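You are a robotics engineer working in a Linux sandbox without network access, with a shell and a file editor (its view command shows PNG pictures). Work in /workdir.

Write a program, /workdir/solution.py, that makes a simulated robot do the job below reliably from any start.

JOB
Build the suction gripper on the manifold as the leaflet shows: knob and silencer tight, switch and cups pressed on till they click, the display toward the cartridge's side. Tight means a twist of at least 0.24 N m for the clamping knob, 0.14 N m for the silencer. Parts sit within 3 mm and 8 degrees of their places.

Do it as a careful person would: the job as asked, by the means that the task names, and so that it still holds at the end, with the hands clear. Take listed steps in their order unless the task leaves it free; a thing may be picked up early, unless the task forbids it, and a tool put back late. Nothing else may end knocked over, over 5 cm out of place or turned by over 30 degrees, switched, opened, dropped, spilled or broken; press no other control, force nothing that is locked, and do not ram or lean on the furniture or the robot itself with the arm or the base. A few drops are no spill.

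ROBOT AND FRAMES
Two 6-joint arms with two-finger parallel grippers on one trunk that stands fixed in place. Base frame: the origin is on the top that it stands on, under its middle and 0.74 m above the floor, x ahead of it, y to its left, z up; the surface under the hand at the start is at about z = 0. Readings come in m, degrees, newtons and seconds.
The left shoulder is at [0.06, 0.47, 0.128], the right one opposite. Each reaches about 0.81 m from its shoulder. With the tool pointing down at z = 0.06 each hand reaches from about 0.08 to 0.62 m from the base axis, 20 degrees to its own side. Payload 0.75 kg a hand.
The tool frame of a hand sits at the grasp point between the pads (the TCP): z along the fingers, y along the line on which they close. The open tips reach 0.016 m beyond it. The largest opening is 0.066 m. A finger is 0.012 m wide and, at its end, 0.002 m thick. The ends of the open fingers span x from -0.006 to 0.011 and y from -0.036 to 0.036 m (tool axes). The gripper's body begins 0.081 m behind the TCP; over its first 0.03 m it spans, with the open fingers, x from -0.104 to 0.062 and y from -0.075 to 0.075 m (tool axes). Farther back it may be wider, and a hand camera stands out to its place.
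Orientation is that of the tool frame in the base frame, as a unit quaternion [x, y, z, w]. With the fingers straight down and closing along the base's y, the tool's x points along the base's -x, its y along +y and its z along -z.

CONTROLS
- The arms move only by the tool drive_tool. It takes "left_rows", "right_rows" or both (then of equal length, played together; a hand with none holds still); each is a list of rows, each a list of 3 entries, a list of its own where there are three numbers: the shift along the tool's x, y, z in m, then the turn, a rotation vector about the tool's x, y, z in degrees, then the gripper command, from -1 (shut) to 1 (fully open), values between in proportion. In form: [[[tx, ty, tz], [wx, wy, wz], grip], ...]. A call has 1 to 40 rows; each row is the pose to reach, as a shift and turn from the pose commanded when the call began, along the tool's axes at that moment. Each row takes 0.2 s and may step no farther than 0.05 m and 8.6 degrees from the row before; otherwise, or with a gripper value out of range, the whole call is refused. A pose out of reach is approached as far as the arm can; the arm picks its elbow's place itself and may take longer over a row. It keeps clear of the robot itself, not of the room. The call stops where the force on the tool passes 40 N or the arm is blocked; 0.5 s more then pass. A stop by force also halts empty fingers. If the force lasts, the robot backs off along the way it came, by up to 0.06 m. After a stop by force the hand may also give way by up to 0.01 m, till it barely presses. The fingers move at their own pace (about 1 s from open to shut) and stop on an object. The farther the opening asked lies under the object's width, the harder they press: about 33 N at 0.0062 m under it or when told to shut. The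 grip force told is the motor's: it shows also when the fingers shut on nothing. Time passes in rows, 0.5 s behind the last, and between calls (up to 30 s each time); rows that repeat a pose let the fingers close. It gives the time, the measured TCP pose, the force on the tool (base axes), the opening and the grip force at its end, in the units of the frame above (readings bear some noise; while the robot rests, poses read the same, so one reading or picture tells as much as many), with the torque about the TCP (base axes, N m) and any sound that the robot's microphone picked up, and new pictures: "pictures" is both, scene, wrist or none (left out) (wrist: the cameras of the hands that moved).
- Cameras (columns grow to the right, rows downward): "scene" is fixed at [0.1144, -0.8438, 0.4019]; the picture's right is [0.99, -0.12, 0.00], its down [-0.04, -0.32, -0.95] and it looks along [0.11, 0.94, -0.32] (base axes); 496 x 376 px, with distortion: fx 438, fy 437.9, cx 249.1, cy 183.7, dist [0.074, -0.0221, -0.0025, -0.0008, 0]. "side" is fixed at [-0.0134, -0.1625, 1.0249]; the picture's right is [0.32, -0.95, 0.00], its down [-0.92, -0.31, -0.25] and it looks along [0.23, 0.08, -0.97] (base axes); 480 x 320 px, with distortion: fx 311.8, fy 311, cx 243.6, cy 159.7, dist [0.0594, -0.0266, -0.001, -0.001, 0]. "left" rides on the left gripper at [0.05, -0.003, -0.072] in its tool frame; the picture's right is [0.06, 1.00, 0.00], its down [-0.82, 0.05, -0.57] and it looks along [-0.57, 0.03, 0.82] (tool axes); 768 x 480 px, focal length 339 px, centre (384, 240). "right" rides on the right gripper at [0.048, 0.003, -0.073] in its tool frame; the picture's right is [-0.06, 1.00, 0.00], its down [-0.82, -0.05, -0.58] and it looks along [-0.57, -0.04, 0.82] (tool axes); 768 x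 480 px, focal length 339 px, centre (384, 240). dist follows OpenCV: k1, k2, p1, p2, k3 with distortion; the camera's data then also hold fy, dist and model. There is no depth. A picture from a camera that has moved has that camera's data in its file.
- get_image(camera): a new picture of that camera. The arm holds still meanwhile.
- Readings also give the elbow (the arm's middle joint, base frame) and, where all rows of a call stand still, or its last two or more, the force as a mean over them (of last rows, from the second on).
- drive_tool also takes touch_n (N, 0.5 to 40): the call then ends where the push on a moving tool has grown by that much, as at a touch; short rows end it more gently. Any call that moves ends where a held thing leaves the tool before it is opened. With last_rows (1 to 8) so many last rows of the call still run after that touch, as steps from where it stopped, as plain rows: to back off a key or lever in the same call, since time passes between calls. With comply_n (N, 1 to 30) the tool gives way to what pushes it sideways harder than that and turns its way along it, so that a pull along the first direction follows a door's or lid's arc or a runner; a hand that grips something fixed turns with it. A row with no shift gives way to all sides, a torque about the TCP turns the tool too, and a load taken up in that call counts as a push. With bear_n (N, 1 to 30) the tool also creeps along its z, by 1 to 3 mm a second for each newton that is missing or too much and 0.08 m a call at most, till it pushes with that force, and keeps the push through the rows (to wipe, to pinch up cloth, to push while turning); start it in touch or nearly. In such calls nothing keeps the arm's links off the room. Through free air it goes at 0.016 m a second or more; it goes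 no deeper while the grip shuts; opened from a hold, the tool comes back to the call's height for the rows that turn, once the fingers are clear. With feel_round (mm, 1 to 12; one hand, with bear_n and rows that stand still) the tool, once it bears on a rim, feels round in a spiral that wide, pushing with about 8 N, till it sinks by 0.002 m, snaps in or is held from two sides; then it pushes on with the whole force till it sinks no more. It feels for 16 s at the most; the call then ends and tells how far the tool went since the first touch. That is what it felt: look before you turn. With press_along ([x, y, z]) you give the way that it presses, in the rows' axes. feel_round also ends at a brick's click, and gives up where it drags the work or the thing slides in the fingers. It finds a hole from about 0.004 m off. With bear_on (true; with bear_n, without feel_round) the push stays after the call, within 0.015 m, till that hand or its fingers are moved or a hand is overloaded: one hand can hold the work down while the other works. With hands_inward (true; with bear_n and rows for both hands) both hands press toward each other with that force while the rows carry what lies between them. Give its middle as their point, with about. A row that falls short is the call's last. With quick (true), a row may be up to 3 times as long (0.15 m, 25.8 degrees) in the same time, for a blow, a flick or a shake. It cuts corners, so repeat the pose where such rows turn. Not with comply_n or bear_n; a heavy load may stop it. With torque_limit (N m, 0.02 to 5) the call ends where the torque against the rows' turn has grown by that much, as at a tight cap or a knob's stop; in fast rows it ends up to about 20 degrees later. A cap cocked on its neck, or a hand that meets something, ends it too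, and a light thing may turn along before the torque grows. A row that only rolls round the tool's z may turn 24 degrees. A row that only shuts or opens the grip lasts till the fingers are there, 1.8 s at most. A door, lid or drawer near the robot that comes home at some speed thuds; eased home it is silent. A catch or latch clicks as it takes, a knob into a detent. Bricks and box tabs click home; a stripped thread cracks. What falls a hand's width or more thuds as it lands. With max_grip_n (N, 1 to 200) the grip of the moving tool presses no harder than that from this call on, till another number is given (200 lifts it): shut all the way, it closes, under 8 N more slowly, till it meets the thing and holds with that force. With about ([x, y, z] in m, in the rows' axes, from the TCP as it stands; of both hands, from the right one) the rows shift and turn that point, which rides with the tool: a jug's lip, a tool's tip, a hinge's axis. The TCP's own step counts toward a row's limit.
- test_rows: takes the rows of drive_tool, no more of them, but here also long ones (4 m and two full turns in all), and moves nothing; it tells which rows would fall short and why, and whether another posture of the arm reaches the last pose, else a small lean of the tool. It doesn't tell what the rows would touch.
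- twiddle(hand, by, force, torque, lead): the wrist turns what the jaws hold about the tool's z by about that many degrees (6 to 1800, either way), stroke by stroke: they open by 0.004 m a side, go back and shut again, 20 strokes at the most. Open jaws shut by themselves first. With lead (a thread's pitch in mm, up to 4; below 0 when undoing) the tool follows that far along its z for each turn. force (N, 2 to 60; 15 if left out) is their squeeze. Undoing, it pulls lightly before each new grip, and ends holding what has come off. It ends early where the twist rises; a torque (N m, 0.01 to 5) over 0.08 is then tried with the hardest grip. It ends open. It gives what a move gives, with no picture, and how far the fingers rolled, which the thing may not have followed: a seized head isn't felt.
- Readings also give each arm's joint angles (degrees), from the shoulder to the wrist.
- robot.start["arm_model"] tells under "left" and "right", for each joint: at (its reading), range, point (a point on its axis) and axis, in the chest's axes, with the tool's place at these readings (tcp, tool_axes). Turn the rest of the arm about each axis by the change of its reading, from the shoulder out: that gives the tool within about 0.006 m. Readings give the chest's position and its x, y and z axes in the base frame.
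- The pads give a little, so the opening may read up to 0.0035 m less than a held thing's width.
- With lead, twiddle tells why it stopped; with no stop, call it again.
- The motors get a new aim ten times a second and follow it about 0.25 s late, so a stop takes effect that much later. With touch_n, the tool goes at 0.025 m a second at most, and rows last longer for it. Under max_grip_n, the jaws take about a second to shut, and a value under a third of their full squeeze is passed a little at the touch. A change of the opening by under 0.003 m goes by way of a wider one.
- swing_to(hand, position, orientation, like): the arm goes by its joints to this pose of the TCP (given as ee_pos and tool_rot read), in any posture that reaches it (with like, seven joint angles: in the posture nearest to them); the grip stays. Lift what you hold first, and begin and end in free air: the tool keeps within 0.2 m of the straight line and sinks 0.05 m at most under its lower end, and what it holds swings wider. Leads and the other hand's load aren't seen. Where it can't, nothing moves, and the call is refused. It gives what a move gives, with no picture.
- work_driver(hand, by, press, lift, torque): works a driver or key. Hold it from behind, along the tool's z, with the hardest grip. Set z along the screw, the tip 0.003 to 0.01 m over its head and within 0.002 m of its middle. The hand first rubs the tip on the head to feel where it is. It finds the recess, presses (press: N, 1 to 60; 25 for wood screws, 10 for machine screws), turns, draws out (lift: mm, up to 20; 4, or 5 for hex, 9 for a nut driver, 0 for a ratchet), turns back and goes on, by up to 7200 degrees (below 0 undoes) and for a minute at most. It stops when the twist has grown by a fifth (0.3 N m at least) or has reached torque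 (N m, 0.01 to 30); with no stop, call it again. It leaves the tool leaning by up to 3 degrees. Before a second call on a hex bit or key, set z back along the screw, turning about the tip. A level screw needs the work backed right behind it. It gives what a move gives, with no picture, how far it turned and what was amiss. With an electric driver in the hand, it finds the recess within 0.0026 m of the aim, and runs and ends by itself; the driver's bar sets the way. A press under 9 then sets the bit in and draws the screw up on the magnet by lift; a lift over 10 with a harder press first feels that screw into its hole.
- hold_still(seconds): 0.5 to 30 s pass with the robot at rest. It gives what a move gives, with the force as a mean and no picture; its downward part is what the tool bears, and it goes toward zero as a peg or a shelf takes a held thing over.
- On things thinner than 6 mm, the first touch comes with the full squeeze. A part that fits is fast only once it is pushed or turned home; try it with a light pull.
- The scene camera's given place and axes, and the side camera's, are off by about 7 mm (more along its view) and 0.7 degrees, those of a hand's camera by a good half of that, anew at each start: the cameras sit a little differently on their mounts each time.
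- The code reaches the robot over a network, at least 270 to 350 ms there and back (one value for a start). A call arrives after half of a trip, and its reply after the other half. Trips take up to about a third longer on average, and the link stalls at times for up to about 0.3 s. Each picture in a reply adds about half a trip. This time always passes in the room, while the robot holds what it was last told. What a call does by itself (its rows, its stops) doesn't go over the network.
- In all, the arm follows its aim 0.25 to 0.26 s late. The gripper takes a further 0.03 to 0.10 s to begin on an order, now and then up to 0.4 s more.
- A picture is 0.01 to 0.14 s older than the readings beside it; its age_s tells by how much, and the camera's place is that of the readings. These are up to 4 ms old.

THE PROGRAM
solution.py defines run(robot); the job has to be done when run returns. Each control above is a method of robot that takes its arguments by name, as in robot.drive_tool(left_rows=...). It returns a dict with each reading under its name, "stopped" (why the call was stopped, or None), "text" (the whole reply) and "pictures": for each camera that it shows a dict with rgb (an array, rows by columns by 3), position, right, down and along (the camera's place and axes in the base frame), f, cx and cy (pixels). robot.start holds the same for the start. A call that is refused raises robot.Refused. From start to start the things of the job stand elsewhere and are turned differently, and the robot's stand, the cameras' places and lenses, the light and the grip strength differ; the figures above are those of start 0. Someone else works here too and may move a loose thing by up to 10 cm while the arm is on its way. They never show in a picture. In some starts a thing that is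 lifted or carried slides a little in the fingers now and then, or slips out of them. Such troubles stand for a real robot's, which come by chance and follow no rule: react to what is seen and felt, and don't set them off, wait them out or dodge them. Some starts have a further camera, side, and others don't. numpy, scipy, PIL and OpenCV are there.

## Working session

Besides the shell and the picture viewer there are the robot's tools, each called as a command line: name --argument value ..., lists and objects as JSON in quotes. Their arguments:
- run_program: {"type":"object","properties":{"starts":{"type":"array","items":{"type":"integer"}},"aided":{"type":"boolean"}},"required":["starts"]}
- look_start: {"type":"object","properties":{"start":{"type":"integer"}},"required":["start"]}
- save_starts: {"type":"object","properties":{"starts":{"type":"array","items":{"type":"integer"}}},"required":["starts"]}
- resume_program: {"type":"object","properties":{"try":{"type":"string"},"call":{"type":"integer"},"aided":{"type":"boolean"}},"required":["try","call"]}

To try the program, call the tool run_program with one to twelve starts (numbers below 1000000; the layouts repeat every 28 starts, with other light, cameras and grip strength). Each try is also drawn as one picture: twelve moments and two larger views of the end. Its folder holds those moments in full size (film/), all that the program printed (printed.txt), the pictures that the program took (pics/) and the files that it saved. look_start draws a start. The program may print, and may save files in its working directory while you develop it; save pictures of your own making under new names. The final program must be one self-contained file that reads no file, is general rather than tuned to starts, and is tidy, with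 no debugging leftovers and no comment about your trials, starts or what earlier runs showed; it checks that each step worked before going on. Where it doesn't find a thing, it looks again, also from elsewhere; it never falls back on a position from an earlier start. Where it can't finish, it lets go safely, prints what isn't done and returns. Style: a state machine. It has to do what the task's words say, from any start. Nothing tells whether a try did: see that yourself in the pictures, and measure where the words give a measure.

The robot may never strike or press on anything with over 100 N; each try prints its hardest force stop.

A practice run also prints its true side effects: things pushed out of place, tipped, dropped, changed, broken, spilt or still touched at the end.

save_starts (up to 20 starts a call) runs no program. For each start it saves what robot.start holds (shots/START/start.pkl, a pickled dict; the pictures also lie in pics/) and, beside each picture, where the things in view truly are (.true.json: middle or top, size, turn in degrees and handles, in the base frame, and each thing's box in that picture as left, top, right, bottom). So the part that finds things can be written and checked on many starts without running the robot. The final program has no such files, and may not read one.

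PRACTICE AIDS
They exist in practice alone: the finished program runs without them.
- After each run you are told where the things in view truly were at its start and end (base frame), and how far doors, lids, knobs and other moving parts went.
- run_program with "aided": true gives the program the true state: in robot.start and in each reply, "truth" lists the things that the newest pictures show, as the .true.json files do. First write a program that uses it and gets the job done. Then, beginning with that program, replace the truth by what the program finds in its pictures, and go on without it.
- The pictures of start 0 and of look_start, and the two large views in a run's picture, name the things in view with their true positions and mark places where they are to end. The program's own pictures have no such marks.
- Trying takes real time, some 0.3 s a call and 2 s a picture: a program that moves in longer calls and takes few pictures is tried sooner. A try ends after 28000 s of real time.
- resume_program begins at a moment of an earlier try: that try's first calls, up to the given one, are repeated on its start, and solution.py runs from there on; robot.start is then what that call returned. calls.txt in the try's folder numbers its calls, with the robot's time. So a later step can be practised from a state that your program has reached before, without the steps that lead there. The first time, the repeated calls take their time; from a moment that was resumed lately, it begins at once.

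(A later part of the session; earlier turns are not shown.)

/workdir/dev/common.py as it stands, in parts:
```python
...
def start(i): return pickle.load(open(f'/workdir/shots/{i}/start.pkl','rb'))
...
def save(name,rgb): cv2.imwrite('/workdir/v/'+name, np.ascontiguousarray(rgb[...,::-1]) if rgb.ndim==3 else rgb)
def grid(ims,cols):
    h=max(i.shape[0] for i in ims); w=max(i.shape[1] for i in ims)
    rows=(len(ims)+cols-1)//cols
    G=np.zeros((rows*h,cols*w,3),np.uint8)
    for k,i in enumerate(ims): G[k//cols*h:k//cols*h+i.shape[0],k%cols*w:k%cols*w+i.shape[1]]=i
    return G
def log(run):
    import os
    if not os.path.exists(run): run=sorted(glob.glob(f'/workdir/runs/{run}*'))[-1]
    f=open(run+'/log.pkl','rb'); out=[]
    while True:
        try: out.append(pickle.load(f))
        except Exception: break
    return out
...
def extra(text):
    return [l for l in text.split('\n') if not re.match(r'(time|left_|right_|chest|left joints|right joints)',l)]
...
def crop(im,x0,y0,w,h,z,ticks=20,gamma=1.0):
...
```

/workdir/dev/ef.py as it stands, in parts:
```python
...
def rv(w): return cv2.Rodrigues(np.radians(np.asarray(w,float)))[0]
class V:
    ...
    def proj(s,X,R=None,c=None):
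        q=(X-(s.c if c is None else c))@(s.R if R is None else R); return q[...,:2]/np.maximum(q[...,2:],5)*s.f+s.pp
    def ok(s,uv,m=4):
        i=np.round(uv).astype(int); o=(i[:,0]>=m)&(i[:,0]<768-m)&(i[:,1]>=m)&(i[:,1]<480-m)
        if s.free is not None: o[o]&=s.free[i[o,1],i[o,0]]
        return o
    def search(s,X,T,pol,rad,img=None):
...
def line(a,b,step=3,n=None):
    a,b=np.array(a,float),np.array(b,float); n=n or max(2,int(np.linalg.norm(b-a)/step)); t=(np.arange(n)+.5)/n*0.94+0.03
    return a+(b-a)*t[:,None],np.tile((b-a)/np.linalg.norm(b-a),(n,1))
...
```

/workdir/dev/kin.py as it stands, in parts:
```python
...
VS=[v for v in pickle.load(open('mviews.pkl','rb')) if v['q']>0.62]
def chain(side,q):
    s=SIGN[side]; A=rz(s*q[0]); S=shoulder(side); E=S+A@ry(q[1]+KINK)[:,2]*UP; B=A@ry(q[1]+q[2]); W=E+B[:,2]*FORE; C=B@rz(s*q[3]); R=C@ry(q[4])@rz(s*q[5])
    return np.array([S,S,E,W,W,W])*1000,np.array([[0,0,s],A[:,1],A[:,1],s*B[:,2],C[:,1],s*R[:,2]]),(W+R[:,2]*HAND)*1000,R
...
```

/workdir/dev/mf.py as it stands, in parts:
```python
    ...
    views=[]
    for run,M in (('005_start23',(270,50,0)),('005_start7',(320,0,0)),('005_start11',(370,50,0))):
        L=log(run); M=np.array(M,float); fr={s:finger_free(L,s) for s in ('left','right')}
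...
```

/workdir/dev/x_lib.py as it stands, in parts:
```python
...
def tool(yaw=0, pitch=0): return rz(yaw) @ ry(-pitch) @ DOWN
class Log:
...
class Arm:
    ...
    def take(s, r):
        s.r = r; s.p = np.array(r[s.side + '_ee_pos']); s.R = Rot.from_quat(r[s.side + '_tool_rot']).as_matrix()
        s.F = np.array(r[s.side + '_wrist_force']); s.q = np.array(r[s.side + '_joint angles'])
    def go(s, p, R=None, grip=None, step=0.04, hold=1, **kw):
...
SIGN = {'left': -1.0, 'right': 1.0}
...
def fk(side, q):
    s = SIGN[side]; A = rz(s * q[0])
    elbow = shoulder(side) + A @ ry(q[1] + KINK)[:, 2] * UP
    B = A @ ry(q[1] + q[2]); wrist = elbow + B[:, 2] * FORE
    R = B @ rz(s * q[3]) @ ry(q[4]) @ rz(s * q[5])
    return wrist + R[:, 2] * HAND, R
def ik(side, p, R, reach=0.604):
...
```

```bash
cd /workdir/dev; sed -i 's/^P0=.*/P0=dict(a=66,b=30.1,h=57,py=50.2,st=75,sr=4.3,bz=39.5,br=7.9,bc=1.6,bd=13.5,bh=64.3,l0=32,l1=62.6,lt=50.3,lb=41.1,r1=5.1,r2=6.1,pc=1.,sm=30,l2=32,l3=62.6)/; s/(270,50,0)/(275,50,0)/; s/(320,0,0)/(325,0,0)/; s/(370,50,0)/(375,50,0)/' mf.py; python3 mf.py | tail -1; cat > kin2.py <<'E'
from kin import *
def run2(name,feat,prior,show=True):
    print('==',name); n=len(prior)
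    for key in sorted({v['run'] for v in VS}):
        G=[v for v in VS if v['run']==key]; w=np.ones(len(G))
        def F(v):
            f=feat(v); Z=f*0; yaw=np.r_[np.cross([0,0,1],v['c']-v['M'])*np.pi/180,0,0,1]
            return np.c_[np.c_[f,Z] if v['side']=='left' else np.c_[Z,f], -np.eye(6)[:,:3],-yaw,v['scale']]
        pr=np.array(prior*2+[20,20,20,3,2],float)
        for it in range(5):
            A=np.vstack([v['W']@F(v)*a for v,a in zip(G,w)]+[np.diag(1/pr)]); b=np.concatenate([v['W']@v['e']*a for v,a in zip(G,w)]+[pr*0])
            x=np.linalg.lstsq(A,b,rcond=None)[0]; E=np.array([v['e']-F(v)@x for v in G]); chi=np.array([np.linalg.norm(v['W']@e) for v,e in zip(G,E)]); w=1/np.sqrt(1+(chi/np.median(chi)/1.5)**4)
        Em=np.array([e[:3]+np.cross(np.radians(e[3:]),v['M']+[0,0,54]-v['c']) for v,e in zip(G,E)])
        print(key[4:],len(G),'chi',np.median(chi).round(2),'at M',np.median(np.abs(Em),0)*1.5,'rot',np.median(np.abs(E[:,3:]),0)*1.5,x[-5:])
        if show: print('     ',x[:n]); print('     ',x[n:2*n])
run2('offs+cam',lambda v:np.c_[v['J'],v['Jc']],[3]*6+[3]*3+[.4]*3,False)
run2('offs+cam+base t',lambda v:np.c_[v['J'],v['Jc'],v['Jb'][:,:3]],[3]*6+[3]*3+[.4]*3+[4]*3,False)
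run2('offs+cam+base',lambda v:np.c_[v['J'],v['Jc'],v['Jb']],[3]*6+[3]*3+[.4]*3+[4]*3+[.5]*3,False)
run2('offs+cam+flex',lambda v:np.c_[v['J'],v['Jc'],(v['J']*v['tau'])[:,1:5]],[3]*6+[3]*3+[.4]*3+[1,1,3,3])
run2('offs+cam+flex+play',lambda v:np.c_[v['J'],v['Jc'],(v['J']*v['tau'])[:,1:5],(v['J']*np.tanh(v['tau']/0.03))[:,3:5],(v['J']*v['tf'])[:,[0,5]]],[3]*6+[3]*3+[.4]*3+[1,1,3,3]+[1,1,1,3])
run2('offs+cam+flex+gain',lambda v:np.c_[v['J'],v['Jc'],(v['J']*v['tau'])[:,1:5],v['J']*(v['qj']-[55,20,60,0,100,0])/100],[3]*6+[3]*3+[.4]*3+[1,1,3,3]+[2]*6,False)
E
python3 kin2.py
```

```text
{'a': 66.0, 'b': 30.2, 'h': 57.0, 'py': 50.08, 'st': 74.92, 'sr': 4.26, 'bz': 39.48, 'br': 7.76, 'bc': 1.6, 'bd': 13.54, 'bh': 64.27, 'l0': 31.88, 'l1': 62.54, 'lt': 50.33, 'lb': 41.11, 'r1': 4.94, 'r2': 5.91, 'pc': 0.87, 'sm': 30, 'l2': 31.98, 'l3': 62.57} 0.87364525
== offs+cam
start11 34 chi 1.96 at M [0.26 0.26 0.3 ] rot [0.14 0.23 0.08] [ 3.95 -0.32  0.16 -0.19 -5.87]
start23 47 chi 3.21 at M [0.47 0.48 0.58] rot [0.16 0.21 0.11] [ 5.45 -1.16  2.03  0.35 -5.97]
start7 46 chi 2.78 at M [0.28 0.42 0.39] rot [0.15 0.14 0.15] [ 0.6   2.42  1.85  0.36 -5.94]
== offs+cam+base t
start11 34 chi 1.91 at M [0.3  0.27 0.31] rot [0.13 0.2  0.09] [ 3.32 -0.74 -0.54 -0.31 -5.89]
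start23 47 chi 2.19 at M [0.38 0.31 0.37] rot [0.13 0.19 0.1 ] [ 1.68 -0.96  1.21 -0.07 -5.91]
start7 46 chi 2.37 at M [0.23 0.32 0.4 ] rot [0.17 0.15 0.14] [-2.04  1.84  1.32  0.69 -6.01]
== offs+cam+base
start11 34 chi 1.9 at M [0.29 0.21 0.34] rot [0.12 0.2  0.09] [ 3.17 -0.52 -0.56 -0.26 -5.91]
start23 47 chi 2.21 at M [0.4  0.29 0.34] rot [0.13 0.17 0.09] [ 1.73 -0.7   1.17  0.05 -5.92]
start7 46 chi 2.11 at M [0.26 0.3  0.31] rot [0.15 0.15 0.1 ] [-1.55  1.7   1.12  0.62 -6.03]
== offs+cam+flex
start11 34 chi 1.8 at M [0.3  0.26 0.33] rot [0.1  0.18 0.08] [ 2.71 -1.12 -0.49 -0.33 -5.91]
      [ 0.81 -0.2   0.68 -1.61 -0.77  2.86  0.11 -1.51 -4.11 -0.09  0.05 -0.03  0.01 -0.06  0.41  0.28]
      [-0.88 -0.89  0.46  1.82  0.79 -1.78 -3.18 -4.04 -1.64  0.19  0.25  0.02  0.05  0.06  0.61  0.35]
start23 47 chi 2.3 at M [0.35 0.25 0.41] rot [0.13 0.16 0.09] [ 2.49 -1.21  2.99  0.15 -5.93]
      [-1.8  -0.9   0.38  5.29  1.3   1.93 -3.42  0.55  1.37 -0.09 -0.06 -0.02  0.06 -0.11  0.33 -0.04]
      [-1.16 -1.68  0.62  2.75  1.63 -0.56  3.21 -5.73  3.19 -0.03 -0.3   0.07  0.08 -0.03  1.16  0.35]
start7 46 chi 2.41 at M [0.29 0.28 0.32] rot [0.17 0.13 0.14] [-0.93  2.77  1.45  0.44 -6.  ]
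      [-1.08 -1.69 -0.81  1.69  2.27 -4.93  1.05 -2.24  3.71  0.26 -0.27  0.11  0.09  0.53  1.23  0.38]
      [-0.21 -0.45 -0.24  1.87  1.22  2.38  3.43 -0.02  2.37 -0.22 -0.23  0.03  0.03  0.05  0.49  0.32]
== offs+cam+flex+play
start11 34 chi 1.72 at M [0.26 0.28 0.33] rot [0.1  0.18 0.07] [ 2.51 -1.3  -0.48 -0.36 -5.93]
      [ 0.84 -0.2   0.69 -1.61 -0.78  2.85  0.12 -1.5  -4.09 -0.09  0.05 -0.03  0.01 -0.07  0.41  0.27  0.    0.02  0.01 -0.09]
      [-0.87 -1.18 -0.06  1.8   1.11 -1.74 -3.41 -3.93 -0.69  0.19  0.23  0.03  0.06  0.25  0.86  0.58 -0.02 -0.3  -0.08 -0.25]
start23 47 chi 2.21 at M [0.28 0.27 0.4 ] rot [0.12 0.15 0.09] [ 2.35 -1.47  2.88  0.12 -5.97]
      [-1.78 -0.89  0.36  5.3   1.31  1.92 -3.39  0.5   1.52 -0.09 -0.06 -0.02  0.06 -0.12  0.51 -0.05 -0.05  0.02  0.03  0.01]
      [-1.15 -1.82  0.69  2.76  1.63 -0.54  3.2  -5.66  3.52 -0.03 -0.31  0.07  0.08 -0.03  0.73  0.4   0.05 -0.    0.05  1.56]
start7 46 chi 2.46 at M [0.31 0.22 0.32] rot [0.18 0.14 0.15] [-1.18  2.74  1.28  0.45 -6.03]
      [-1.05 -1.74 -1.44  1.68  2.31 -4.9   1.1  -2.26  3.81  0.27 -0.24  0.1   0.09  0.72  1.41  0.67 -0.03 -0.12  0.05  1.4 ]
      [-0.19 -0.57  0.    1.88  1.25  2.39  3.46  0.04  2.9  -0.21 -0.23  0.03  0.04 -0.02  0.59  0.41 -0.01  0.03  0.06  0.48]
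== offs+cam+flex+gain
start11 34 chi 1.51 at M [0.29 0.24 0.31] rot [0.09 0.19 0.08] [ 2.93 -1.54 -0.51 -0.31 -5.87]
start23 47 chi 2.17 at M [0.3  0.25 0.31] rot [0.13 0.15 0.09] [ 0.81  0.84  4.09  0.06 -5.2 ]
start7 46 chi 2.23 at M [0.27 0.27 0.28] rot [0.17 0.14 0.12] [-2.86  2.39  2.67  0.54 -5.66]
```

```bash
cd /workdir/dev; sed -i 's/^P0=.*/P0=dict(a=70,b=32,h=58,py=53,st=77,sr=4.5,bz=39.4,br=8.25,bc=1.6,bd=14.3,bh=65.7,l0=33.9,l1=66.3,lt=51,lb=41.1,r1=5.25,r2=6.25,pc=1.,sm=30,l2=33.9,l3=66.3)/; s/(275,50,0)/(276,50,0)/; s/(325,0,0)/(326,0,0)/; s/(375,50,0)/(376,50,0)/' mf.py; python3 mf.py | tail -1; python3 kin2.py | sed -n '13,22p' | grep start
cat >> common.py <<'E'
def plot(series,w=400,h=260,title='',xr=None,yr=None,lines=False):
    im=np.full((h,w,3),255,np.uint8); X=np.concatenate([np.ravel(s[0]) for s in series]); Y=np.concatenate([np.ravel(s[1]) for s in series])
    xr=xr or (X.min(),X.max()+1e-9); yr=yr or (Y.min(),Y.max()+1e-9)
    f=lambda x,y:(int(40+(x-xr[0])/(xr[1]-xr[0])*(w-50)),int(h-22-(y-yr[0])/(yr[1]-yr[0])*(h-42)))
    for k in range(5):
        x=xr[0]+(xr[1]-xr[0])*k/4; y=yr[0]+(yr[1]-yr[0])*k/4
        cv2.line(im,f(x,yr[0]),f(x,yr[1]),(225,225,225)); cv2.line(im,f(xr[0],y),f(xr[1],y),(225,225,225))
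        cv2.putText(im,f'{x:.3g}',(f(x,y)[0]-14,h-6),0,0.35,(0,0,0)); cv2.putText(im,f'{y:.3g}',(0,f(x,y)[1]+3),0,0.35,(0,0,0))
    if yr[0]<0<yr[1]: cv2.line(im,f(xr[0],0),f(xr[1],0),(120,120,120))
    for s,c in zip(series,[(220,0,0),(0,140,0),(0,0,230),(230,140,0),(160,0,200),(0,170,190),(0,0,0)]*9):
        P=[f(x,y) for x,y in zip(np.ravel(s[0]),np.ravel(s[1]))]
        for i,p in enumerate(P):
            cv2.circle(im,p,2,c,-1)
            if lines and i: cv2.line(im,P[i-1],p,c)
    cv2.putText(im,title,(45,13),0,0.45,(0,0,0)); return im
E
cat > fr.py <<'E'
from kin import *
D={}
for run in ('005_start23','005_start7','005_start11'):
    L=log(run)
    for side in SIGN:
        s=L[0][3]; cp=np.array(s[side+'_ee_pos']); cR=Rot.from_quat(s[side+'_tool_rot']).as_matrix(); rec=[]
        for n,nm,kw,r in L[1:]:
            if side+'_rows' not in kw: continue
            d,w,g=kw[side+'_rows'][-1]; cp=cp+cR@d; cR=cR@rv(w); qc=ik(side,cp,cR,0.7)
            q=np.delete(r[side+'_joint angles'],2); P,A,p,R=chain(side,q)
            ms=[(0.79,P[1]+(P[2]-P[1])*0.68,2),(0.32,P[2]+(P[3]-P[2])*.35,3),(0.41,P[2]+(P[3]-P[2])*.84,4),(0.115,P[3]+R[:,2]*45,5),(0.6,P[3]+R[:,2]*110-R[:,0]*8,6)]
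            tau=np.array([sum(np.cross((x-P[j])/1000,[0,0,-9.81*m])@A[j] for m,x,n in ms if n>j) for j in range(6)])
            tf=np.r_[np.cross(A,p-P).T/1000,A.T].T@np.r_[r[side+'_wrist_force'],r[side+'_wrist_torque']]
            if qc is not None: rec.append((q-qc,tau,tf))
        D[run,side]=np.array(rec)
save('a.png',grid([plot([(d[:,0,j],d[:,2,j]) for d in D.values()],title=f'j{j} reported torque vs q-qcmd') for j in range(6)]+[plot([(d[:,1,j],d[:,0,j]) for d in D.values()],title=f'j{j} q-qcmd vs gravity') for j in (1,2)],4))
E
python3 fr.py
```

```text
{'a': 70.0, 'b': 32.04, 'h': 58.0, 'py': 53.05, 'st': 77.0, 'sr': 4.47, 'bz': 39.39, 'br': 8.19, 'bc': 1.69, 'bd': 14.36, 'bh': 65.7, 'l0': 33.81, 'l1': 66.3, 'lt': 50.93, 'lb': 41.15, 'r1': 5.19, 'r2': 6.2, 'pc': 0.83, 'sm': 30, 'l2': 33.9, 'l3': 66.32} 0.8660701
start11 34 chi 1.88 at M [0.31 0.29 0.38] rot [0.14 0.21 0.08] [ 1.46 -1.58 -1.32 -0.39  0.17]
start23 44 chi 2.29 at M [0.25 0.25 0.37] rot [0.11 0.19 0.1 ] [ 1.38 -1.11  2.14  0.15  0.14]
start7 46 chi 2.07 at M [0.33 0.33 0.29] rot [0.16 0.11 0.14] [-1.51  2.56  0.41  0.39 -0.03]
```

View /workdir/v/a.png

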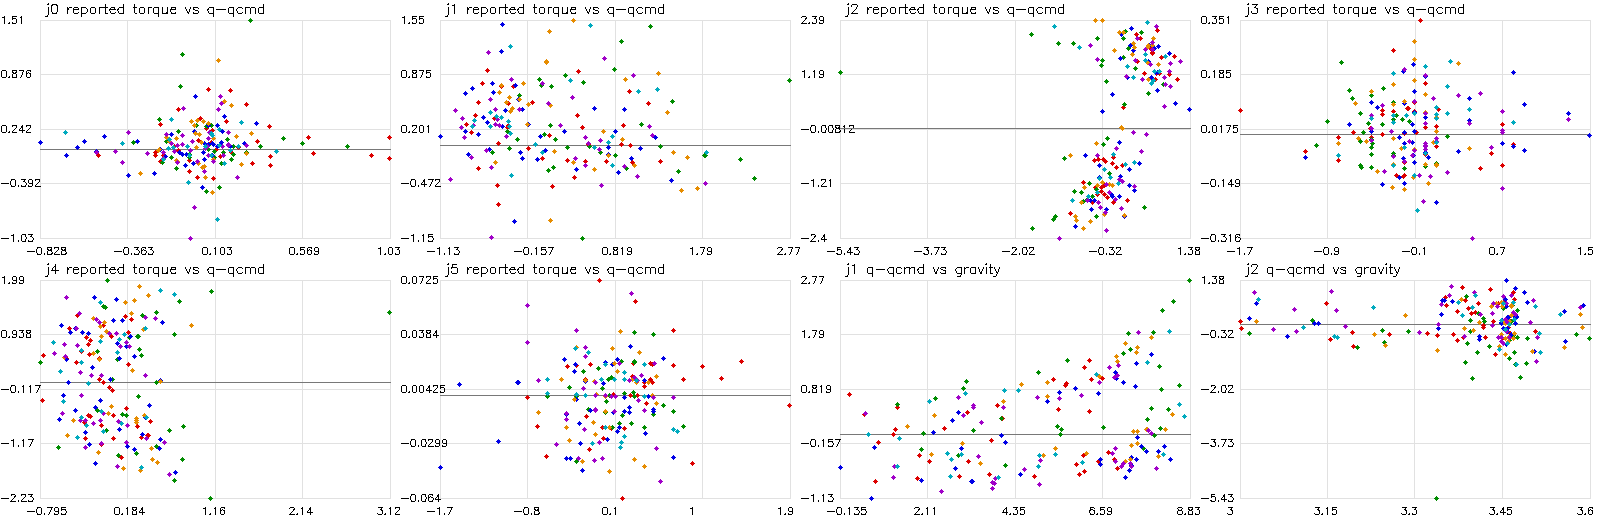

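```bash
cd /workdir/dev
cat > e3.py <<'E'
import sys
def run(robot):
    robot = Log(robot); t0 = time.time(); sys.stdout = open('dbg.txt', 'w')
    L, R = Arm(robot, 'left'), Arm(robot, 'right'); rec = []
    def note(tag, A=L): rec.append((tag, robot._n - 1, A.cp.copy(), A.cR.copy(), time.time() - t0)); pickle.dump(rec, open('rec.pkl', 'wb'))
    def swing(A, p, Rm):
        A.take(robot.swing_to(hand=A.side, position=list(p), orientation=Rot.from_matrix(Rm).as_quat().tolist())); A.cp, A.cR = np.array(p), Rm
    p0, R0 = np.array([0.59, 0.47, 0.1]), tool(0, 0)
    swing(L, p0, R0); note('swing')
    q0 = ik('left', p0, R0)
    for a in list(np.arange(0.25, 2.1, 0.25)) + list(np.arange(1.75, -2.1, -0.25)) + list(np.arange(-1.75, 1.1, 0.25)):
        L.go(*fk('left', q0 + a), hold=0); note('tri')
    for k in range(3): L.go(L.cp, hold=4); note('hold')
    def path(qs):
        rows = []
        for q in qs:
            p, Rm = fk('left', q); rows.append([(L.cR.T @ (p - L.cp)).tolist(), Rot.from_matrix(L.cR.T @ Rm).as_rotvec(degrees=True).tolist(), L.grip])
        L.take(robot.drive_tool(left_rows=rows)); L.cp, L.cR = p, Rm
    amp = np.array([0.6, 1.8, 1.2, 1, 1, 1]) * [1, 1, -1, 1, -1, 1]
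    for s in (1, -1, 1, -1):
        path([q0 + s * amp * 2] * 2); path([q0] * 2); note('plain')
    for s in (1, -1, 1, -1):
        path([q0 + s * amp * (-1) ** (k // 2) * (1 - (k // 2) / 8) for k in range(18)]); note('dither')
    for k in range(3):
        L.go(p0 + [0, 0, 0.03 * (-1) ** k], R0); swing(L, p0, R0); note('swing')
    print(robot.test_rows(left_rows=[[[-0.3, 0, 0], [0, 0, 0], 1]]))
    print(robot.test_rows(left_rows=[[[0, 0, 0], [0, 0, 0], 1]]))
    swing(R, [0.45, -0.47, 0.08], R0)
    L.go([0.56, 0.47, 0.07], tool(0, -20))
    for g in (1, 0.6, 0.2, -0.2, -0.6, -0.8, -1):
        L.go(L.cp, grip=g, hold=0, pictures='wrist'); note('grip'); R.go(R.cp, tool(0, -20), grip=g, hold=0, pictures='wrist')
    L.go([0.59, 0.47, 0.05], R0); note('above')
    for k in range(22):
        L.go(L.cp - [0, 0, 0.003], hold=0); note('down')
        if L.F[2] > 20: break
    L.go([0.59, 0.47, 0.05], R0); note('above')
    L.go([0.59, 0.47, -0.01], R0, step=0.004, touch_n=4); note('touch')
    L.go(L.cp, hold=2); note('after'); L.go(L.cp + [0, 0, 0.04]); note('up40')
    swing(L, [0.59, 0.47, 0.04], R0); note('swing')
    L.go(L.cp, hold=15, bear_n=10); note('bear')
    L.go(L.cp, hold=2); note('after'); L.go(L.cp + [0, 0, 0.04]); note('up40')
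    swing(L, [0.59, 0.47, 0.04], R0); note('swing')
    L.go(L.cp, hold=15, bear_n=15, feel_round=3); note('feel')
    L.go(L.cp, hold=2); note('after'); L.go(L.cp + [0, 0, 0.04]); note('up40')
    sys.stdout.close(); sys.stdout = sys.__stdout__
E
cat x_lib.py e3.py > ../solution.py
```

```text
(no output)
```

run_program --starts '[7,8]'

```text
start 7: the program ran to its end; ended at 166 s after 104 calls; force stops 0; side effects: none; picture: runs/006_start7/film.png
truly, at the start (base frame, m): ejector cartridge middle [0.1, 0.11, 0.01], turned 120.0 degrees; cross plate middle [0.378, 0.254, 0.006], turned -97.0 degrees; spring plunger middle [0.398, -0.032, 0.025], turned -45.0 degrees; spring plunger middle [0.392, -0.087, 0.025], turned 13.0 degrees; spring plunger middle [0.265, -0.003, 0.025], turned 150.0 degrees; spring plunger middle [0.357, -0.094, 0.025], turned 170.0 degrees; clamping knob middle [0.104, 0.189, 0.014], turned 89.0 degrees; silencer middle [0.254, -0.052, 0.033], turned -91.0 degrees; vacuum switch middle [0.306, 0.397, 0.022], turned -59.0 degrees; suction cup middle [0.418, -0.161, 0.013], turned -25.0 degrees; suction cup middle [0.001, -0.222, 0.013], turned 11.0 degrees; suction cup middle [0.162, -0.156, 0.013], turned 147.0 degrees; suction cup middle [0.129, -0.264, 0.013], turned 167.0 degrees; plunger holder middle [0.29, -0.24, 0.008], turned -90.0 degrees; leaflet middle [0.586, -0.081, 0.133], turned -92.0 degrees; fittings holder middle [0.19, 0.235, 0.012], turned -90.0 degrees
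truly, at the end (base frame, m): ejector cartridge middle [0.1, 0.11, 0.01], turned 120.0 degrees; cross plate middle [0.378, 0.254, 0.006], turned -97.0 degrees; spring plunger middle [0.398, -0.032, 0.025], turned -45.0 degrees; spring plunger middle [0.392, -0.087, 0.025], turned 13.0 degrees; spring plunger middle [0.265, -0.003, 0.025], turned 150.0 degrees; spring plunger middle [0.357, -0.094, 0.025], turned 170.0 degrees; clamping knob middle [0.104, 0.189, 0.014], turned 89.0 degrees; silencer middle [0.254, -0.052, 0.033], turned -91.0 degrees; vacuum switch middle [0.306, 0.397, 0.022], turned -59.0 degrees; suction cup middle [0.418, -0.161, 0.013], turned -25.0 degrees; suction cup middle [0.001, -0.222, 0.013], turned 11.0 degrees; suction cup middle [0.162, -0.156, 0.013], turned 147.0 degrees; suction cup middle [0.129, -0.264, 0.013], turned 167.0 degrees; plunger holder middle [0.29, -0.24, 0.008], turned -90.0 degrees; leaflet middle [0.586, -0.081, 0.133], turned -92.0 degrees

start 8: the program ran to its end; ended at 164 s after 103 calls; force stops 0; side effects: none; picture: runs/006_start8/film.png
truly, at the start (base frame, m): ejector cartridge middle [0.302, 0.102, 0.01], turned 129.0 degrees; cross plate middle [0.35, 0.185, 0.006], turned -1.0 degrees; spring plunger middle [0.138, 0.061, 0.025], turned -13.0 degrees; spring plunger middle [0.282, -0.108, 0.025], turned 8.0 degrees; spring plunger middle [0.167, -0.064, 0.025], turned 34.0 degrees; spring plunger middle [0.383, -0.151, 0.025], turned 30.0 degrees; clamping knob middle [0.213, 0.019, 0.014], turned -163.0 degrees; silencer middle [0.143, 0.117, 0.033], turned -32.0 degrees; vacuum switch middle [0.068, 0.102, 0.022], turned 160.0 degrees; suction cup middle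 [0.061, -0.146, 0.013], turned -95.0 degrees; suction cup middle [0.416, 0.053, 0.013], turned -58.0 degrees; suction cup middle [0.237, -0.049, 0.013], turned -160.0 degrees; suction cup middle [0.194, -0.265, 0.013], turned -33.0 degrees; plunger holder middle [0.29, -0.24, 0.008], turned -90.0 degrees; leaflet middle [0.579, -0.109, 0.133], turned -84.0 degrees; fittings holder middle [0.19, 0.235, 0.012], turned -90.0 degrees
truly, at the end (base frame, m): ejector cartridge middle [0.302, 0.102, 0.01], turned 129.0 degrees; cross plate middle [0.35, 0.185, 0.006], turned -1.0 degrees; spring plunger middle [0.138, 0.061, 0.025], turned -13.0 degrees; spring plunger middle [0.282, -0.108, 0.025], turned 8.0 degrees; spring plunger middle [0.167, -0.064, 0.025], turned 34.0 degrees; spring plunger middle [0.383, -0.151, 0.025], turned 30.0 degrees; clamping knob middle [0.213, 0.019, 0.014], turned -163.0 degrees; silencer middle [0.143, 0.117, 0.033], turned -32.0 degrees; vacuum switch middle [0.068, 0.102, 0.022], turned 160.0 degrees; suction cup middle [0.061, -0.146, 0.013], turned -95.0 degrees; suction cup middle [0.416, 0.053, 0.013], turned -58.0 degrees; suction cup middle [0.237, -0.049, 0.013], turned -160.0 degrees; suction cup middle [0.194, -0.265, 0.013], turned -33.0 degrees; plunger holder middle [0.29, -0.24, 0.008], turned -90.0 degrees; leaflet middle [0.579, -0.109, 0.133], turned -84.0 degrees
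```

```bash
cd /workdir/dev; cat > a3.py <<'E'
from kin import *
def qfine(side,r):
    q=np.delete(r[side+'_joint angles'],2); P,A,p,R=chain(side,q); k=np.pi/180
    J=np.r_[np.cross(A,p-P).T*k/0.1,A.T/0.04,np.eye(6)/0.03]
    e=np.r_[(np.array(r[side+'_ee_pos'])*1000-p)/0.1,Rot.from_matrix(Rot.from_quat(r[side+'_tool_rot']).as_matrix()@R.T).as_rotvec(degrees=True)/0.04,np.zeros(6)]
    return q+np.linalg.lstsq(J,e,rcond=None)[0]
if __name__=='__main__':
  T=[]
  for run in ('006_start7','006_start8'):
    L=log(run); rec=pickle.load(open(f'../runs/{run}/rec.pkl','rb')); tri=[]; q0=ik('left',rec[0][2],rec[0][3]); last=0
    for tag,n,cp,cR,t in rec:
        r=L[n][3]; q=qfine('left',r); qc=ik('left',cp,cR)
        if tag=='tri': tri.append((qc-q0,q-q0))
        elif tag!='grip' and (run[-1]=='7' or tag in('dither','swing')) and not(tag=='down' and cp[2]>0.028): print(tag,'t %.1f real %.1f'%(r['time'],t-last),'z',round(cp[2]*1000,1),(r['left_ee_pos']-cp)*1000,q-qc,r['left_wrist_force'],r['stopped'] or '',extra(r['text']) if tag in('touch','bear','feel') or n<3 else '')
        last=t
    T.append(np.array(tri)); print(t)
  save('a.png',grid([plot([(t[:,0,j],t[:,1,j]) for t in T],title=f'j{j}',lines=True,xr=(-2,2),yr=(-2,2),w=300) for j in range(6)],6))
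E
python3 a3.py; grep -a "{" ../runs/006_start7/dbg.txt | cut -c1-600
```

```text
swing t 2.1 real 1.5 z 100.0 [-1.5  2.4 -4.1] [-0.24  0.26  0.34 -0.02  0.01  0.27] [0.6, 0.1, 1.5]  []
hold t 44.4 real 2.0 z 85.8 [-0.3   2.78 -4.83] [-0.23  0.59 -0.1  -0.19  0.06 -0.31] [-2.1, -0.2, 1.1]  
hold t 46.3 real 1.5 z 85.8 [-0.4   2.68 -5.13] [-0.22  0.59 -0.06 -0.19  0.08 -0.3 ] [-1.7, -0.3, -0.1]  
hold t 48.3 real 1.4 z 85.8 [-0.6   2.58 -5.43] [-0.23  0.64 -0.07 -0.13  0.12 -0.31] [-1.9, 0.0, 0.2]  
plain t 50.9 real 2.1 z 100.0 [ -0.4   0.9 -20.9] [-0.11  2.28 -0.04  0.01 -0.27  0.15] [7.9, -0.1, -1.0]  
plain t 53.5 real 1.8 z 100.0 [-4.4 -0.3 -7.8] [ 0.14  0.29  0.99 -0.3   0.04 -0.08] [-7.7, 0.4, -1.1]  
plain t 56.1 real 2.0 z 100.0 [ -2.3  -0.6 -20.1] [ 0.07  1.9   0.48 -0.   -0.3   0.51] [8.1, 0.3, -1.2]  
plain t 58.6 real 1.8 z 100.0 [-5.2  0.6 -6.3] [ 0.09  0.27  0.74 -0.41  0.61  0.05] [-7.2, 0.5, -1.0]  
dither t 63.1 real 3.4 z 100.0 [ -2.3  -0.4 -11.4] [ 0.05  1.12  0.19 -0.    0.23  0.12] [-0.6, 0.9, 0.3]  
dither t 67.6 real 3.3 z 100.0 [ -2.8   0.1 -14.6] [-0.01  1.27  0.56 -0.01 -0.08 -0.21] [1.2, -0.1, -1.2]  
dither t 72.2 real 3.0 z 100.0 [ -1.8   0.8 -13.4] [-0.06  1.47 -0.02 -0.09  0.26 -0.19] [-4.0, 0.2, -2.0]  
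dither t 76.6 real 3.2 z 100.0 [ -2.8   0.  -17. ] [-0.03  1.59  0.45  0.07 -0.01  0.13] [-1.1, 0.3, -2.4]  
swing t 79.1 real 1.9 z 100.0 [ -1.6   0.2 -12.3] [-0.06  1.5  -0.31  0.1   0.54  0.12] [6.1, -0.3, 1.0]  
swing t 81.7 real 1.8 z 100.0 [ -3.5   0.1 -18.2] [-0.05  1.55  0.75  0.1  -0.18  0.13] [-2.1, -0.5, -1.4]  
swing t 84.2 real 1.9 z 100.0 [ -1.6   0.1 -12.1] [-0.05  1.49 -0.31  0.1   0.55  0.13] [4.9, -0.3, 0.7]  
above t 111.2 real 2.2 z 50.0 [ -4.4   0.  -20.3] [-0.02  2.46 -0.46  0.06  0.8   0.2 ] [8.0, -0.6, -2.0]  
down t 120.0 real 0.9 z 26.0 [-2.2  0.1 -6.3] [-0.05  0.96 -0.51  0.11  0.82  0.22] [1.9, -0.4, 0.8]  
down t 121.0 real 0.6 z 23.0 [-1.   0.  -3.8] [-0.04  0.77 -0.66  0.11  0.84  0.23] [1.0, 0.0, 2.3]  
down t 122.1 real 0.7 z 20.0 [-1.8  0.1 -4.3] [-0.05  0.66 -0.36  0.11  0.67  0.22] [1.3, 0.2, 4.1]  
down t 123.2 real 0.7 z 17.0 [-1.8  0.1 -1.4] [-0.05  0.45 -0.56  0.11  1.08  0.22] [0.6, 0.6, 8.4]  
down t 124.3 real 0.9 z 14.0 [-1.8  0.1  1.4] [-0.05  0.24 -0.73  0.11  1.43  0.22] [-1.6, 0.2, 12.5]  
down t 125.4 real 0.7 z 11.0 [-1.9  0.1  4.3] [-0.05 -0.08 -0.73  0.11  1.64  0.22] [-3.8, -0.1, 16.9]  
down t 126.5 real 0.9 z 8.0 [-1.9  0.1  7.2] [-0.05 -0.39 -0.72  0.11  1.84  0.22] [-5.9, 0.0, 19.0]  
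down t 127.6 real 0.7 z 5.0 [-1.8  0.  10.4] [-0.04 -0.74 -0.72  0.11  2.04  0.23] [-9.0, 0.3, 21.7]  
above t 129.1 real 1.3 z 50.0 [ -6.7   0.  -21.8] [-0.04  2.04  0.6   0.11  0.17  0.23] [-0.4, 0.0, -3.0]  
touch t 131.9 real 1.9 z -10.0 [-1.5  0.  26.2] [-0.04 -1.69 -2.13  0.11  4.73  0.23] [-0.8, -0.2, 1.5] stopped in row 10 (left hand): the force on the tool changed by as much as was asked; the commanded pose now lies on the row's line, as far along as the tool got ["stopped in row 10 (left hand): the force on the tool changed by as much as was asked; the commanded pose now lies on the row's line, as far along as the tool got"]
after t 133.4 real 0.8 z -10.0 [-1.9  0.1 26. ] [-0.05 -1.66 -2.15  0.11  4.88  0.22] [2.7, -0.5, 1.0]  
up40 t 134.8 real 1.1 z 30.0 [-4.2  0.2 15.2] [-0.05  0.15 -3.24  0.1   5.66 -0.09] [-0.4, -0.6, -2.4]  
swing t 136.0 real 0.7 z 40.0 [-2.9  0.2 -8.4] [-0.06  0.9   0.02  0.11  0.39 -0.05] [2.8, -0.6, 1.5]  
bear t 140.1 real 3.0 z 40.0 [ -1.4   0.1 -24.2] [-0.04  1.72  1.63  0.1  -2.79  0.01] [-1.4, 0.1, 9.6]  []
after t 141.6 real 0.9 z 40.0 [ -1.5   0.1 -24.2] [-0.04  1.69  1.69  0.1  -2.82  0.01] [-3.0, 0.1, 9.3]  
up40 t 142.8 real 1.0 z 80.0 [ -6.    0.3 -46. ] [-0.05  3.19  3.23  0.08 -3.64 -0.03] [-0.4, -0.4, -2.3]  
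swing t 144.0 real 0.8 z 40.0 [ -3.1   0.1 -11.1] [-0.04  1.26 -0.09  0.09  0.42 -0.02] [3.8, -0.1, -0.3]  
feel t 162.7 real 14.8 z 40.0 [ -5.1  -0.1 -24.2] [-0.03  0.6   3.72  0.11 -4.23  0.12] [1.0, -0.7, 6.0]  ['the left tool went since the first touch: [-0.0034, -0.0003, 0.0]']
after t 164.2 real 1.3 z 40.0 [ -5.1  -0.1 -24.1] [-0.03  0.6   3.72  0.11 -4.2   0.12] [0.2, -0.8, 3.4]  
up40 t 165.6 real 0.8 z 80.0 [-11.5   1.9 -43.3] [-0.26  1.75  5.35  0.12 -4.41  0.02] [0.6, -1.2, -2.4]  
124.23992252349854
swing t 2.1 real 1.6 z 100.0 [-0.8  2.  -3.6] [-0.19  0.22  0.3  -0.09 -0.16  0.23] [1.3, 0.5, 2.2]  []
dither t 63.6 real 2.6 z 100.0 [ -2.2   0.3 -15.1] [ 0.05  1.42  0.38 -0.22 -0.07 -0.08] [-0.1, 0.1, -0.7]  
dither t 68.1 real 3.4 z 100.0 [ -1.9   0.1 -13.9] [ 0.07  1.3   0.36 -0.21 -0.1   0.2 ] [-0.2, 0.0, 0.6]  
dither t 72.6 real 2.7 z 100.0 [ -1.8  -0.3 -14.4] [ 0.07  1.36  0.36 -0.1  -0.17  0.34] [1.7, -0.1, -0.2]  
dither t 77.2 real 2.8 z 100.0 [ -2.4   0.1 -14.4] [ 0.02  1.52  0.08 -0.09  0.34  0.22] [0.4, 0.1, -0.4]  
swing t 79.7 real 1.8 z 100.0 [ -1.3   0.1 -11.9] [ 0.02  1.52 -0.43 -0.09  0.6   0.22] [4.9, -0.6, 0.8]  
swing t 82.1 real 1.9 z 100.0 [ -4.6   0.1 -19.6] [ 0.02  1.62  0.9  -0.09 -0.07  0.22] [-1.9, 0.2, -1.8]  
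swing t 84.7 real 1.9 z 100.0 [ -1.7  -0.1 -13.5] [ 0.04  1.6  -0.25 -0.09  0.51  0.23] [6.1, 0.0, 1.0]  
swing t 134.6 real 1.0 z 40.0 [-1.1  0.2 -3.1] [ 0.    0.45 -0.2  -0.09  0.39 -0.05] [1.0, -0.8, 2.3]  
swing t 142.6 real 0.7 z 40.0 [ -3.    0.4 -11.1] [-0.02  1.19  0.01 -0.06  0.27 -0.07] [4.8, 0.0, 0.5]  
121.14730834960938
{'stopped': None, 'text': 'left hand would fall short: row 1 (row 1: the arm is stretched; short by 0.25 m and 0.0 degrees; no clear posture reaches the last pose from here)', 'left hand would fall short': 'row 1 (row 1: the arm is stretched; short by 0.25 m and 0.0 degrees; no clear posture reaches the last pose from here)', 'pictures': {}}
{'stopped': None, 'text': 'every row is in reach', 'every row is in reach': '', 'pictures': {}}
```

View /workdir/v/a.png

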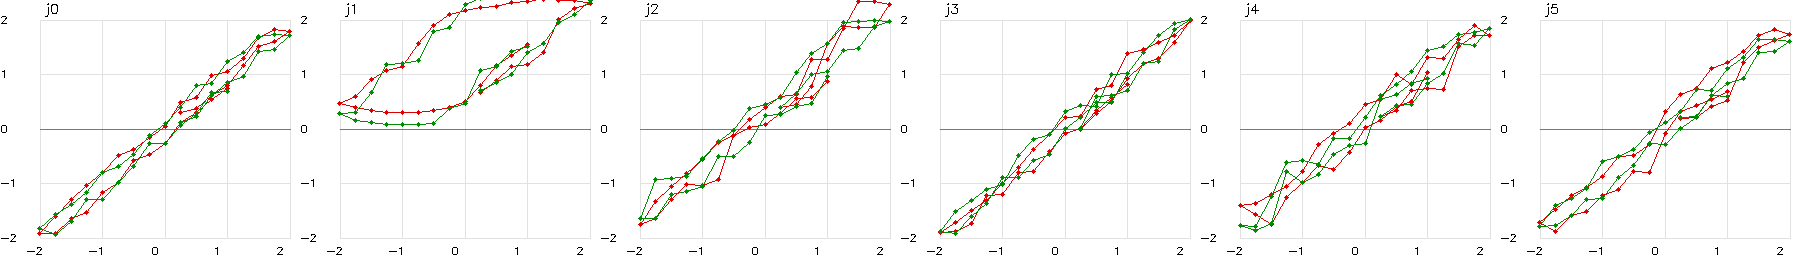

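```bash
cd /workdir/dev; python3 -c "
from a3 import *
run='006_start7'
L=log(run); rec=pickle.load(open(f'../runs/{run}/rec.pkl','rb'))
Q=np.array([qfine('left',L[n][3])-ik('left',cp,cR) for tag,n,cp,cR,t in rec if tag=='tri'])
for j in (0,2,3,4): print(j,(Q[:,j]*100).round().astype(int))
ims=[r['pictures']['left'] for n,nm,kw,r in L[1:] if 'left' in r['pictures']]
print([r['left_opening'] for n,nm,kw,r in L[1:] if 'left' in r['pictures']],[r['left_finger_force'] for n,nm,kw,r in L[1:] if 'left' in r['pictures']])
save('a.png',grid([crop(rgb(ims[k]),0,130,768,350,1,50,.6) for k in (0,2,4,6)],2))
"
```

```text
0 [  5 -12 -14 -20  -9   2 -15 -20   7  19   4   6  24   8  24   5   9  12  26  20  22  20  15   8 -17 -14 -28 -16 -23  -8 -23 -27 -14 -20 -21 -25]
2 [ 14  -4   2  57  62  36  10  29  59  85  59  28  52  13  36  39  42  38  50  44  43  45  42  24  12  20  24  -3 -18  39  28   9   3   6 -17 -13]
3 [-25 -22 -25  -7  -4 -20 -16  -2  -3   9  22  38   4  22  -2  21  16  12   5   0  -7   1   3  10 -14 -23   4 -21  -4 -29 -16  -9 -24 -17 -17 -18]
4 [ -3 -16  -4 -25 -53   1  -3 -28  16  14   5  31   6  49  28  45  35  42  47  22  20  30  38  59  18 -25  -1   1   8 -25 -18   3 -10  -8 -24   4]
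[0.066, 0.053, 0.04, 0.026, 0.013, 0.006, 0.0] [0.0, 0.0, 0.1, 0.0, 0.0, 0.0, 20.4]
```

View /workdir/v/a.png

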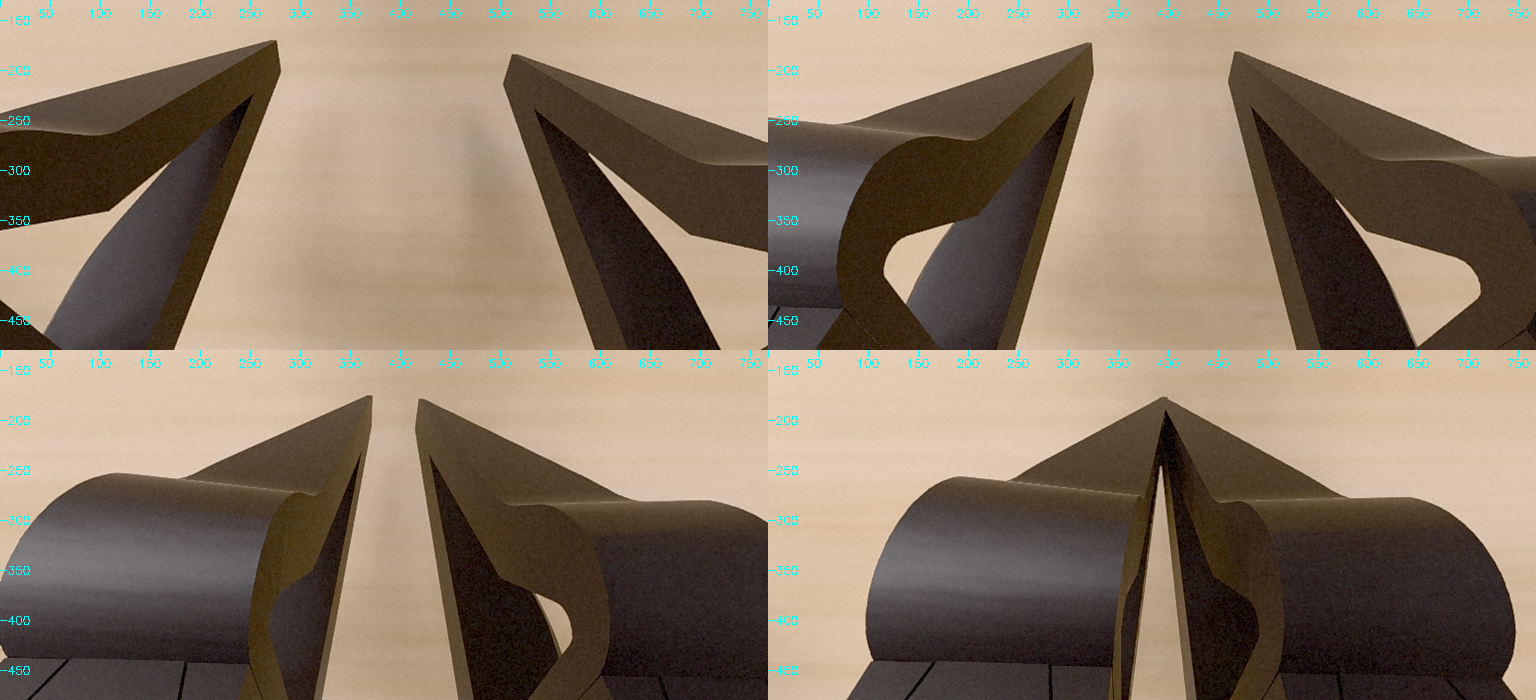

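```bash
cd /workdir/dev
cat > fing.py <<'E'
from ef import *
def mount(r,side):
    p=r['pictures'][side]; R=Rot.from_quat(r[side+'_tool_rot']).as_matrix()
    return R.T@(p['position']-r[side+'_ee_pos'])*1000, R.T@np.array([p['right'],p['down'],p['along']]).T
MT={}
for side in ('left','right'):
    m=[mount(start(i),side) for i in range(28)]; c=np.array([a for a,b in m]); Rm=Rot.from_matrix([b for a,b in m])
    MT[side]=(c.mean(0),Rm.mean().as_matrix()); print(side,c.mean(0),c.std(0),Rm.mean().as_rotvec(degrees=True),(Rm*Rm.mean().inv()).as_rotvec(degrees=True).std(0))
def tri(obs):
    c,R=MT['left']; c=c+[1,-2.2,2]; A=[];b=[]
    for (u,v),s,o in obs:
        d=R@[(u-383.5)/339.4,(v-239.5)/339.4,1]; d/=np.linalg.norm(d); P=np.eye(3)-np.outer(d,d); A.append(P*[1,s,1]); b.append(P@(c-[0,s*o/2,0]))
    return np.linalg.lstsq(np.vstack(A),np.concatenate(b),rcond=None)[0]
print('A',tri([((276,170),-1,66),((513,184),1,66),((323,172),-1,40),((467,181),1,40),((372,175),-1,13),((419,178),1,13)]))
print('B',tri([((280,200),-1,66),((503,213),1,66),((325,203),-1,40),((460,211),1,40),((372,206),-1,13),((415,209),1,13)]))
print('knee',tri([((112,264),-1,66),((700,293),1,66),((210,269),-1,40),((600,287),1,40),((315,274),-1,13),((500,282),1,13)]))
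print('cut',tri([((253,224),-1,66),((535,239),1,66),((307,226),-1,40),((483,237),1,40),((362,229),-1,13),((429,233),1,13)]))
print('hump outer',tri([((118,252),-1,13),((705,280),1,13),((172,256),-1,0),((640,277),1,0)]))
print('hump side',tri([((-10,400),-1,13),((98,400),-1,0),((732,425),1,0)][1:]+[((45,398),-1,6.4)]))
print('hump inner',tri([((68,400),-1,40),((247,405),-1,13),((610,415),1,13),((512,415),1,0)]))
P0=np.array([5,0,16, -6,0,16, -15,3, 18,22, 1.3])
def model(P,o):
    A,B,C,D=P[:3],P[3:6],np.r_[P[6:8],-30],np.r_[P[8:10],-30]; E=[]
    for s in (1,-1):
        f=lambda p:(p+[0,o/2,0])*[1,s,1]
        for a,b,n in ((A,B,8),(B,C,20),(D+(A-D)*.25,A+[0,P[10],0],20)):
            X,T=line(f(a),f(b),n=n); E.append((X,T*s))
    return [np.concatenate(x) for x in zip(*E)]
G=[]
for run in ('006_start7','006_start8'):
    L=log(run)
    for side in MT: G.append((side,[(V(r['pictures'][side]),r[side+'_opening']*1000) for n,nm,kw,r in L[1:] if side in r['pictures'] and r[side+'_opening']>.01]))
for i in range(28):
    s=start(i)
    for side in MT: G.append((side,[(V(s['pictures'][side]),66.)]))
for side,vs in G:
    for v,o in vs: v.I=None; v.G=np.clip(v.G.max(2),0,.6)
x=np.r_[P0,np.zeros(6*len(G))]; n0=len(P0)
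for rad in (30,30,20,10,5,3,2,2):
    H=np.diag(1/np.r_[[10]*n0,[2.5,2.5,2.5,.25,.25,.25]*len(G)]**2); g=H@(x-np.r_[P0,np.zeros(6*len(G))]); rs=[]
    for k,(side,vs) in enumerate(G):
        idx=np.r_[:n0,n0+6*k:n0+6*k+6]; y=x[idx]
        for v,o in vs:
            v.c=MT[side][0]+y[n0:n0+3]; v.R=rv(y[n0+3:])@MT[side][1]; X,T=model(y[:n0],o); ok=v.ok(v.proj(X)); uv,n,m=v.search(X[ok],T[ok],np.ones(ok.sum()),rad)
            f=lambda y:((v.proj(model(y[:n0],o)[0][ok],rv(y[n0+3:])@MT[side][1],MT[side][0]+y[n0:n0+3])-uv)*n).sum(1)
            r=f(y); J=np.array([(f(y+d)-r)/1e-3 for d in np.eye(len(y))*1e-3]).T; w=np.clip(m/.08,0,1)**2/(1+(r/(rad/4))**2)**2/max(1,rad/3)**2
            H[np.ix_(idx,idx)]+=J.T@(J*w[:,None]); g[idx]+=J.T@(w*r); rs.append(np.median(np.abs(r)))
    x-=np.linalg.solve(H,g)
print(x[:n0],np.sqrt(np.diag(np.linalg.inv(H)))[:n0],np.percentile(rs,[50,90,100])); D=x[n0:].reshape(-1,6); print(D.std(0)); print(D[:4]); print(D[4+14:4+16],D[4+22:4+24],D[4+46:4+48])
E
python3 fing.py
```

```text
left [ 47.7   -2.85 -73.2 ] [0.84 0.7  0.32] [-28.05 -26.39  83.6 ] [0.05 0.07 0.07]
right [ 47.69   2.9  -73.27] [0.14 0.19 0.19] [-26.81 -28.5   90.24] [0.06 0.07 0.07]
A [10.24 -0.52 13.53]
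B [ 1.01 -0.74 13.25]
knee [ 19.5    5.46 -37.98]
cut [ 4.08  1.1  -3.85]
hump outer [ 25.01  25.97 -42.26]
hump side [ 21.28  26.51 -56.47]
hump inner [ 23.75   6.78 -57.71]
[  7.51   0.12  15.96  -2.13   0.    15.72 -18.54   4.51  16.76  22.31   1.74] [0.34 0.07 0.39 0.33 0.04 0.35 0.36 0.06 0.35 0.33 0.29] [0.12 0.41 1.3 ]
[2.88 2.11 2.84 0.13 0.08 0.19]
[[ 0.25 -2.77  0.94  0.1  -0.15 -0.01]
 [ 2.77 -0.07  1.75 -0.12 -0.09 -0.11]
 [ 3.02  0.83 -0.05  0.06  0.05 -0.41]
 [ 4.11  3.23 -0.48  0.22  0.    0.18]]
[[ 0.17 -2.73  1.    0.15 -0.13 -0.01]
 [ 2.73  0.18  1.7  -0.03 -0.08 -0.03]] [[-0.43 -1.67 -4.48  0.05 -0.01 -0.2 ]
 [-3.   -4.09 -1.86  0.17  0.   -0.01]] [[-3.67  0.05  2.02 -0.17 -0.09 -0.04]
 [ 2.38 -5.05  1.6   0.1  -0.11  0.3 ]]
```

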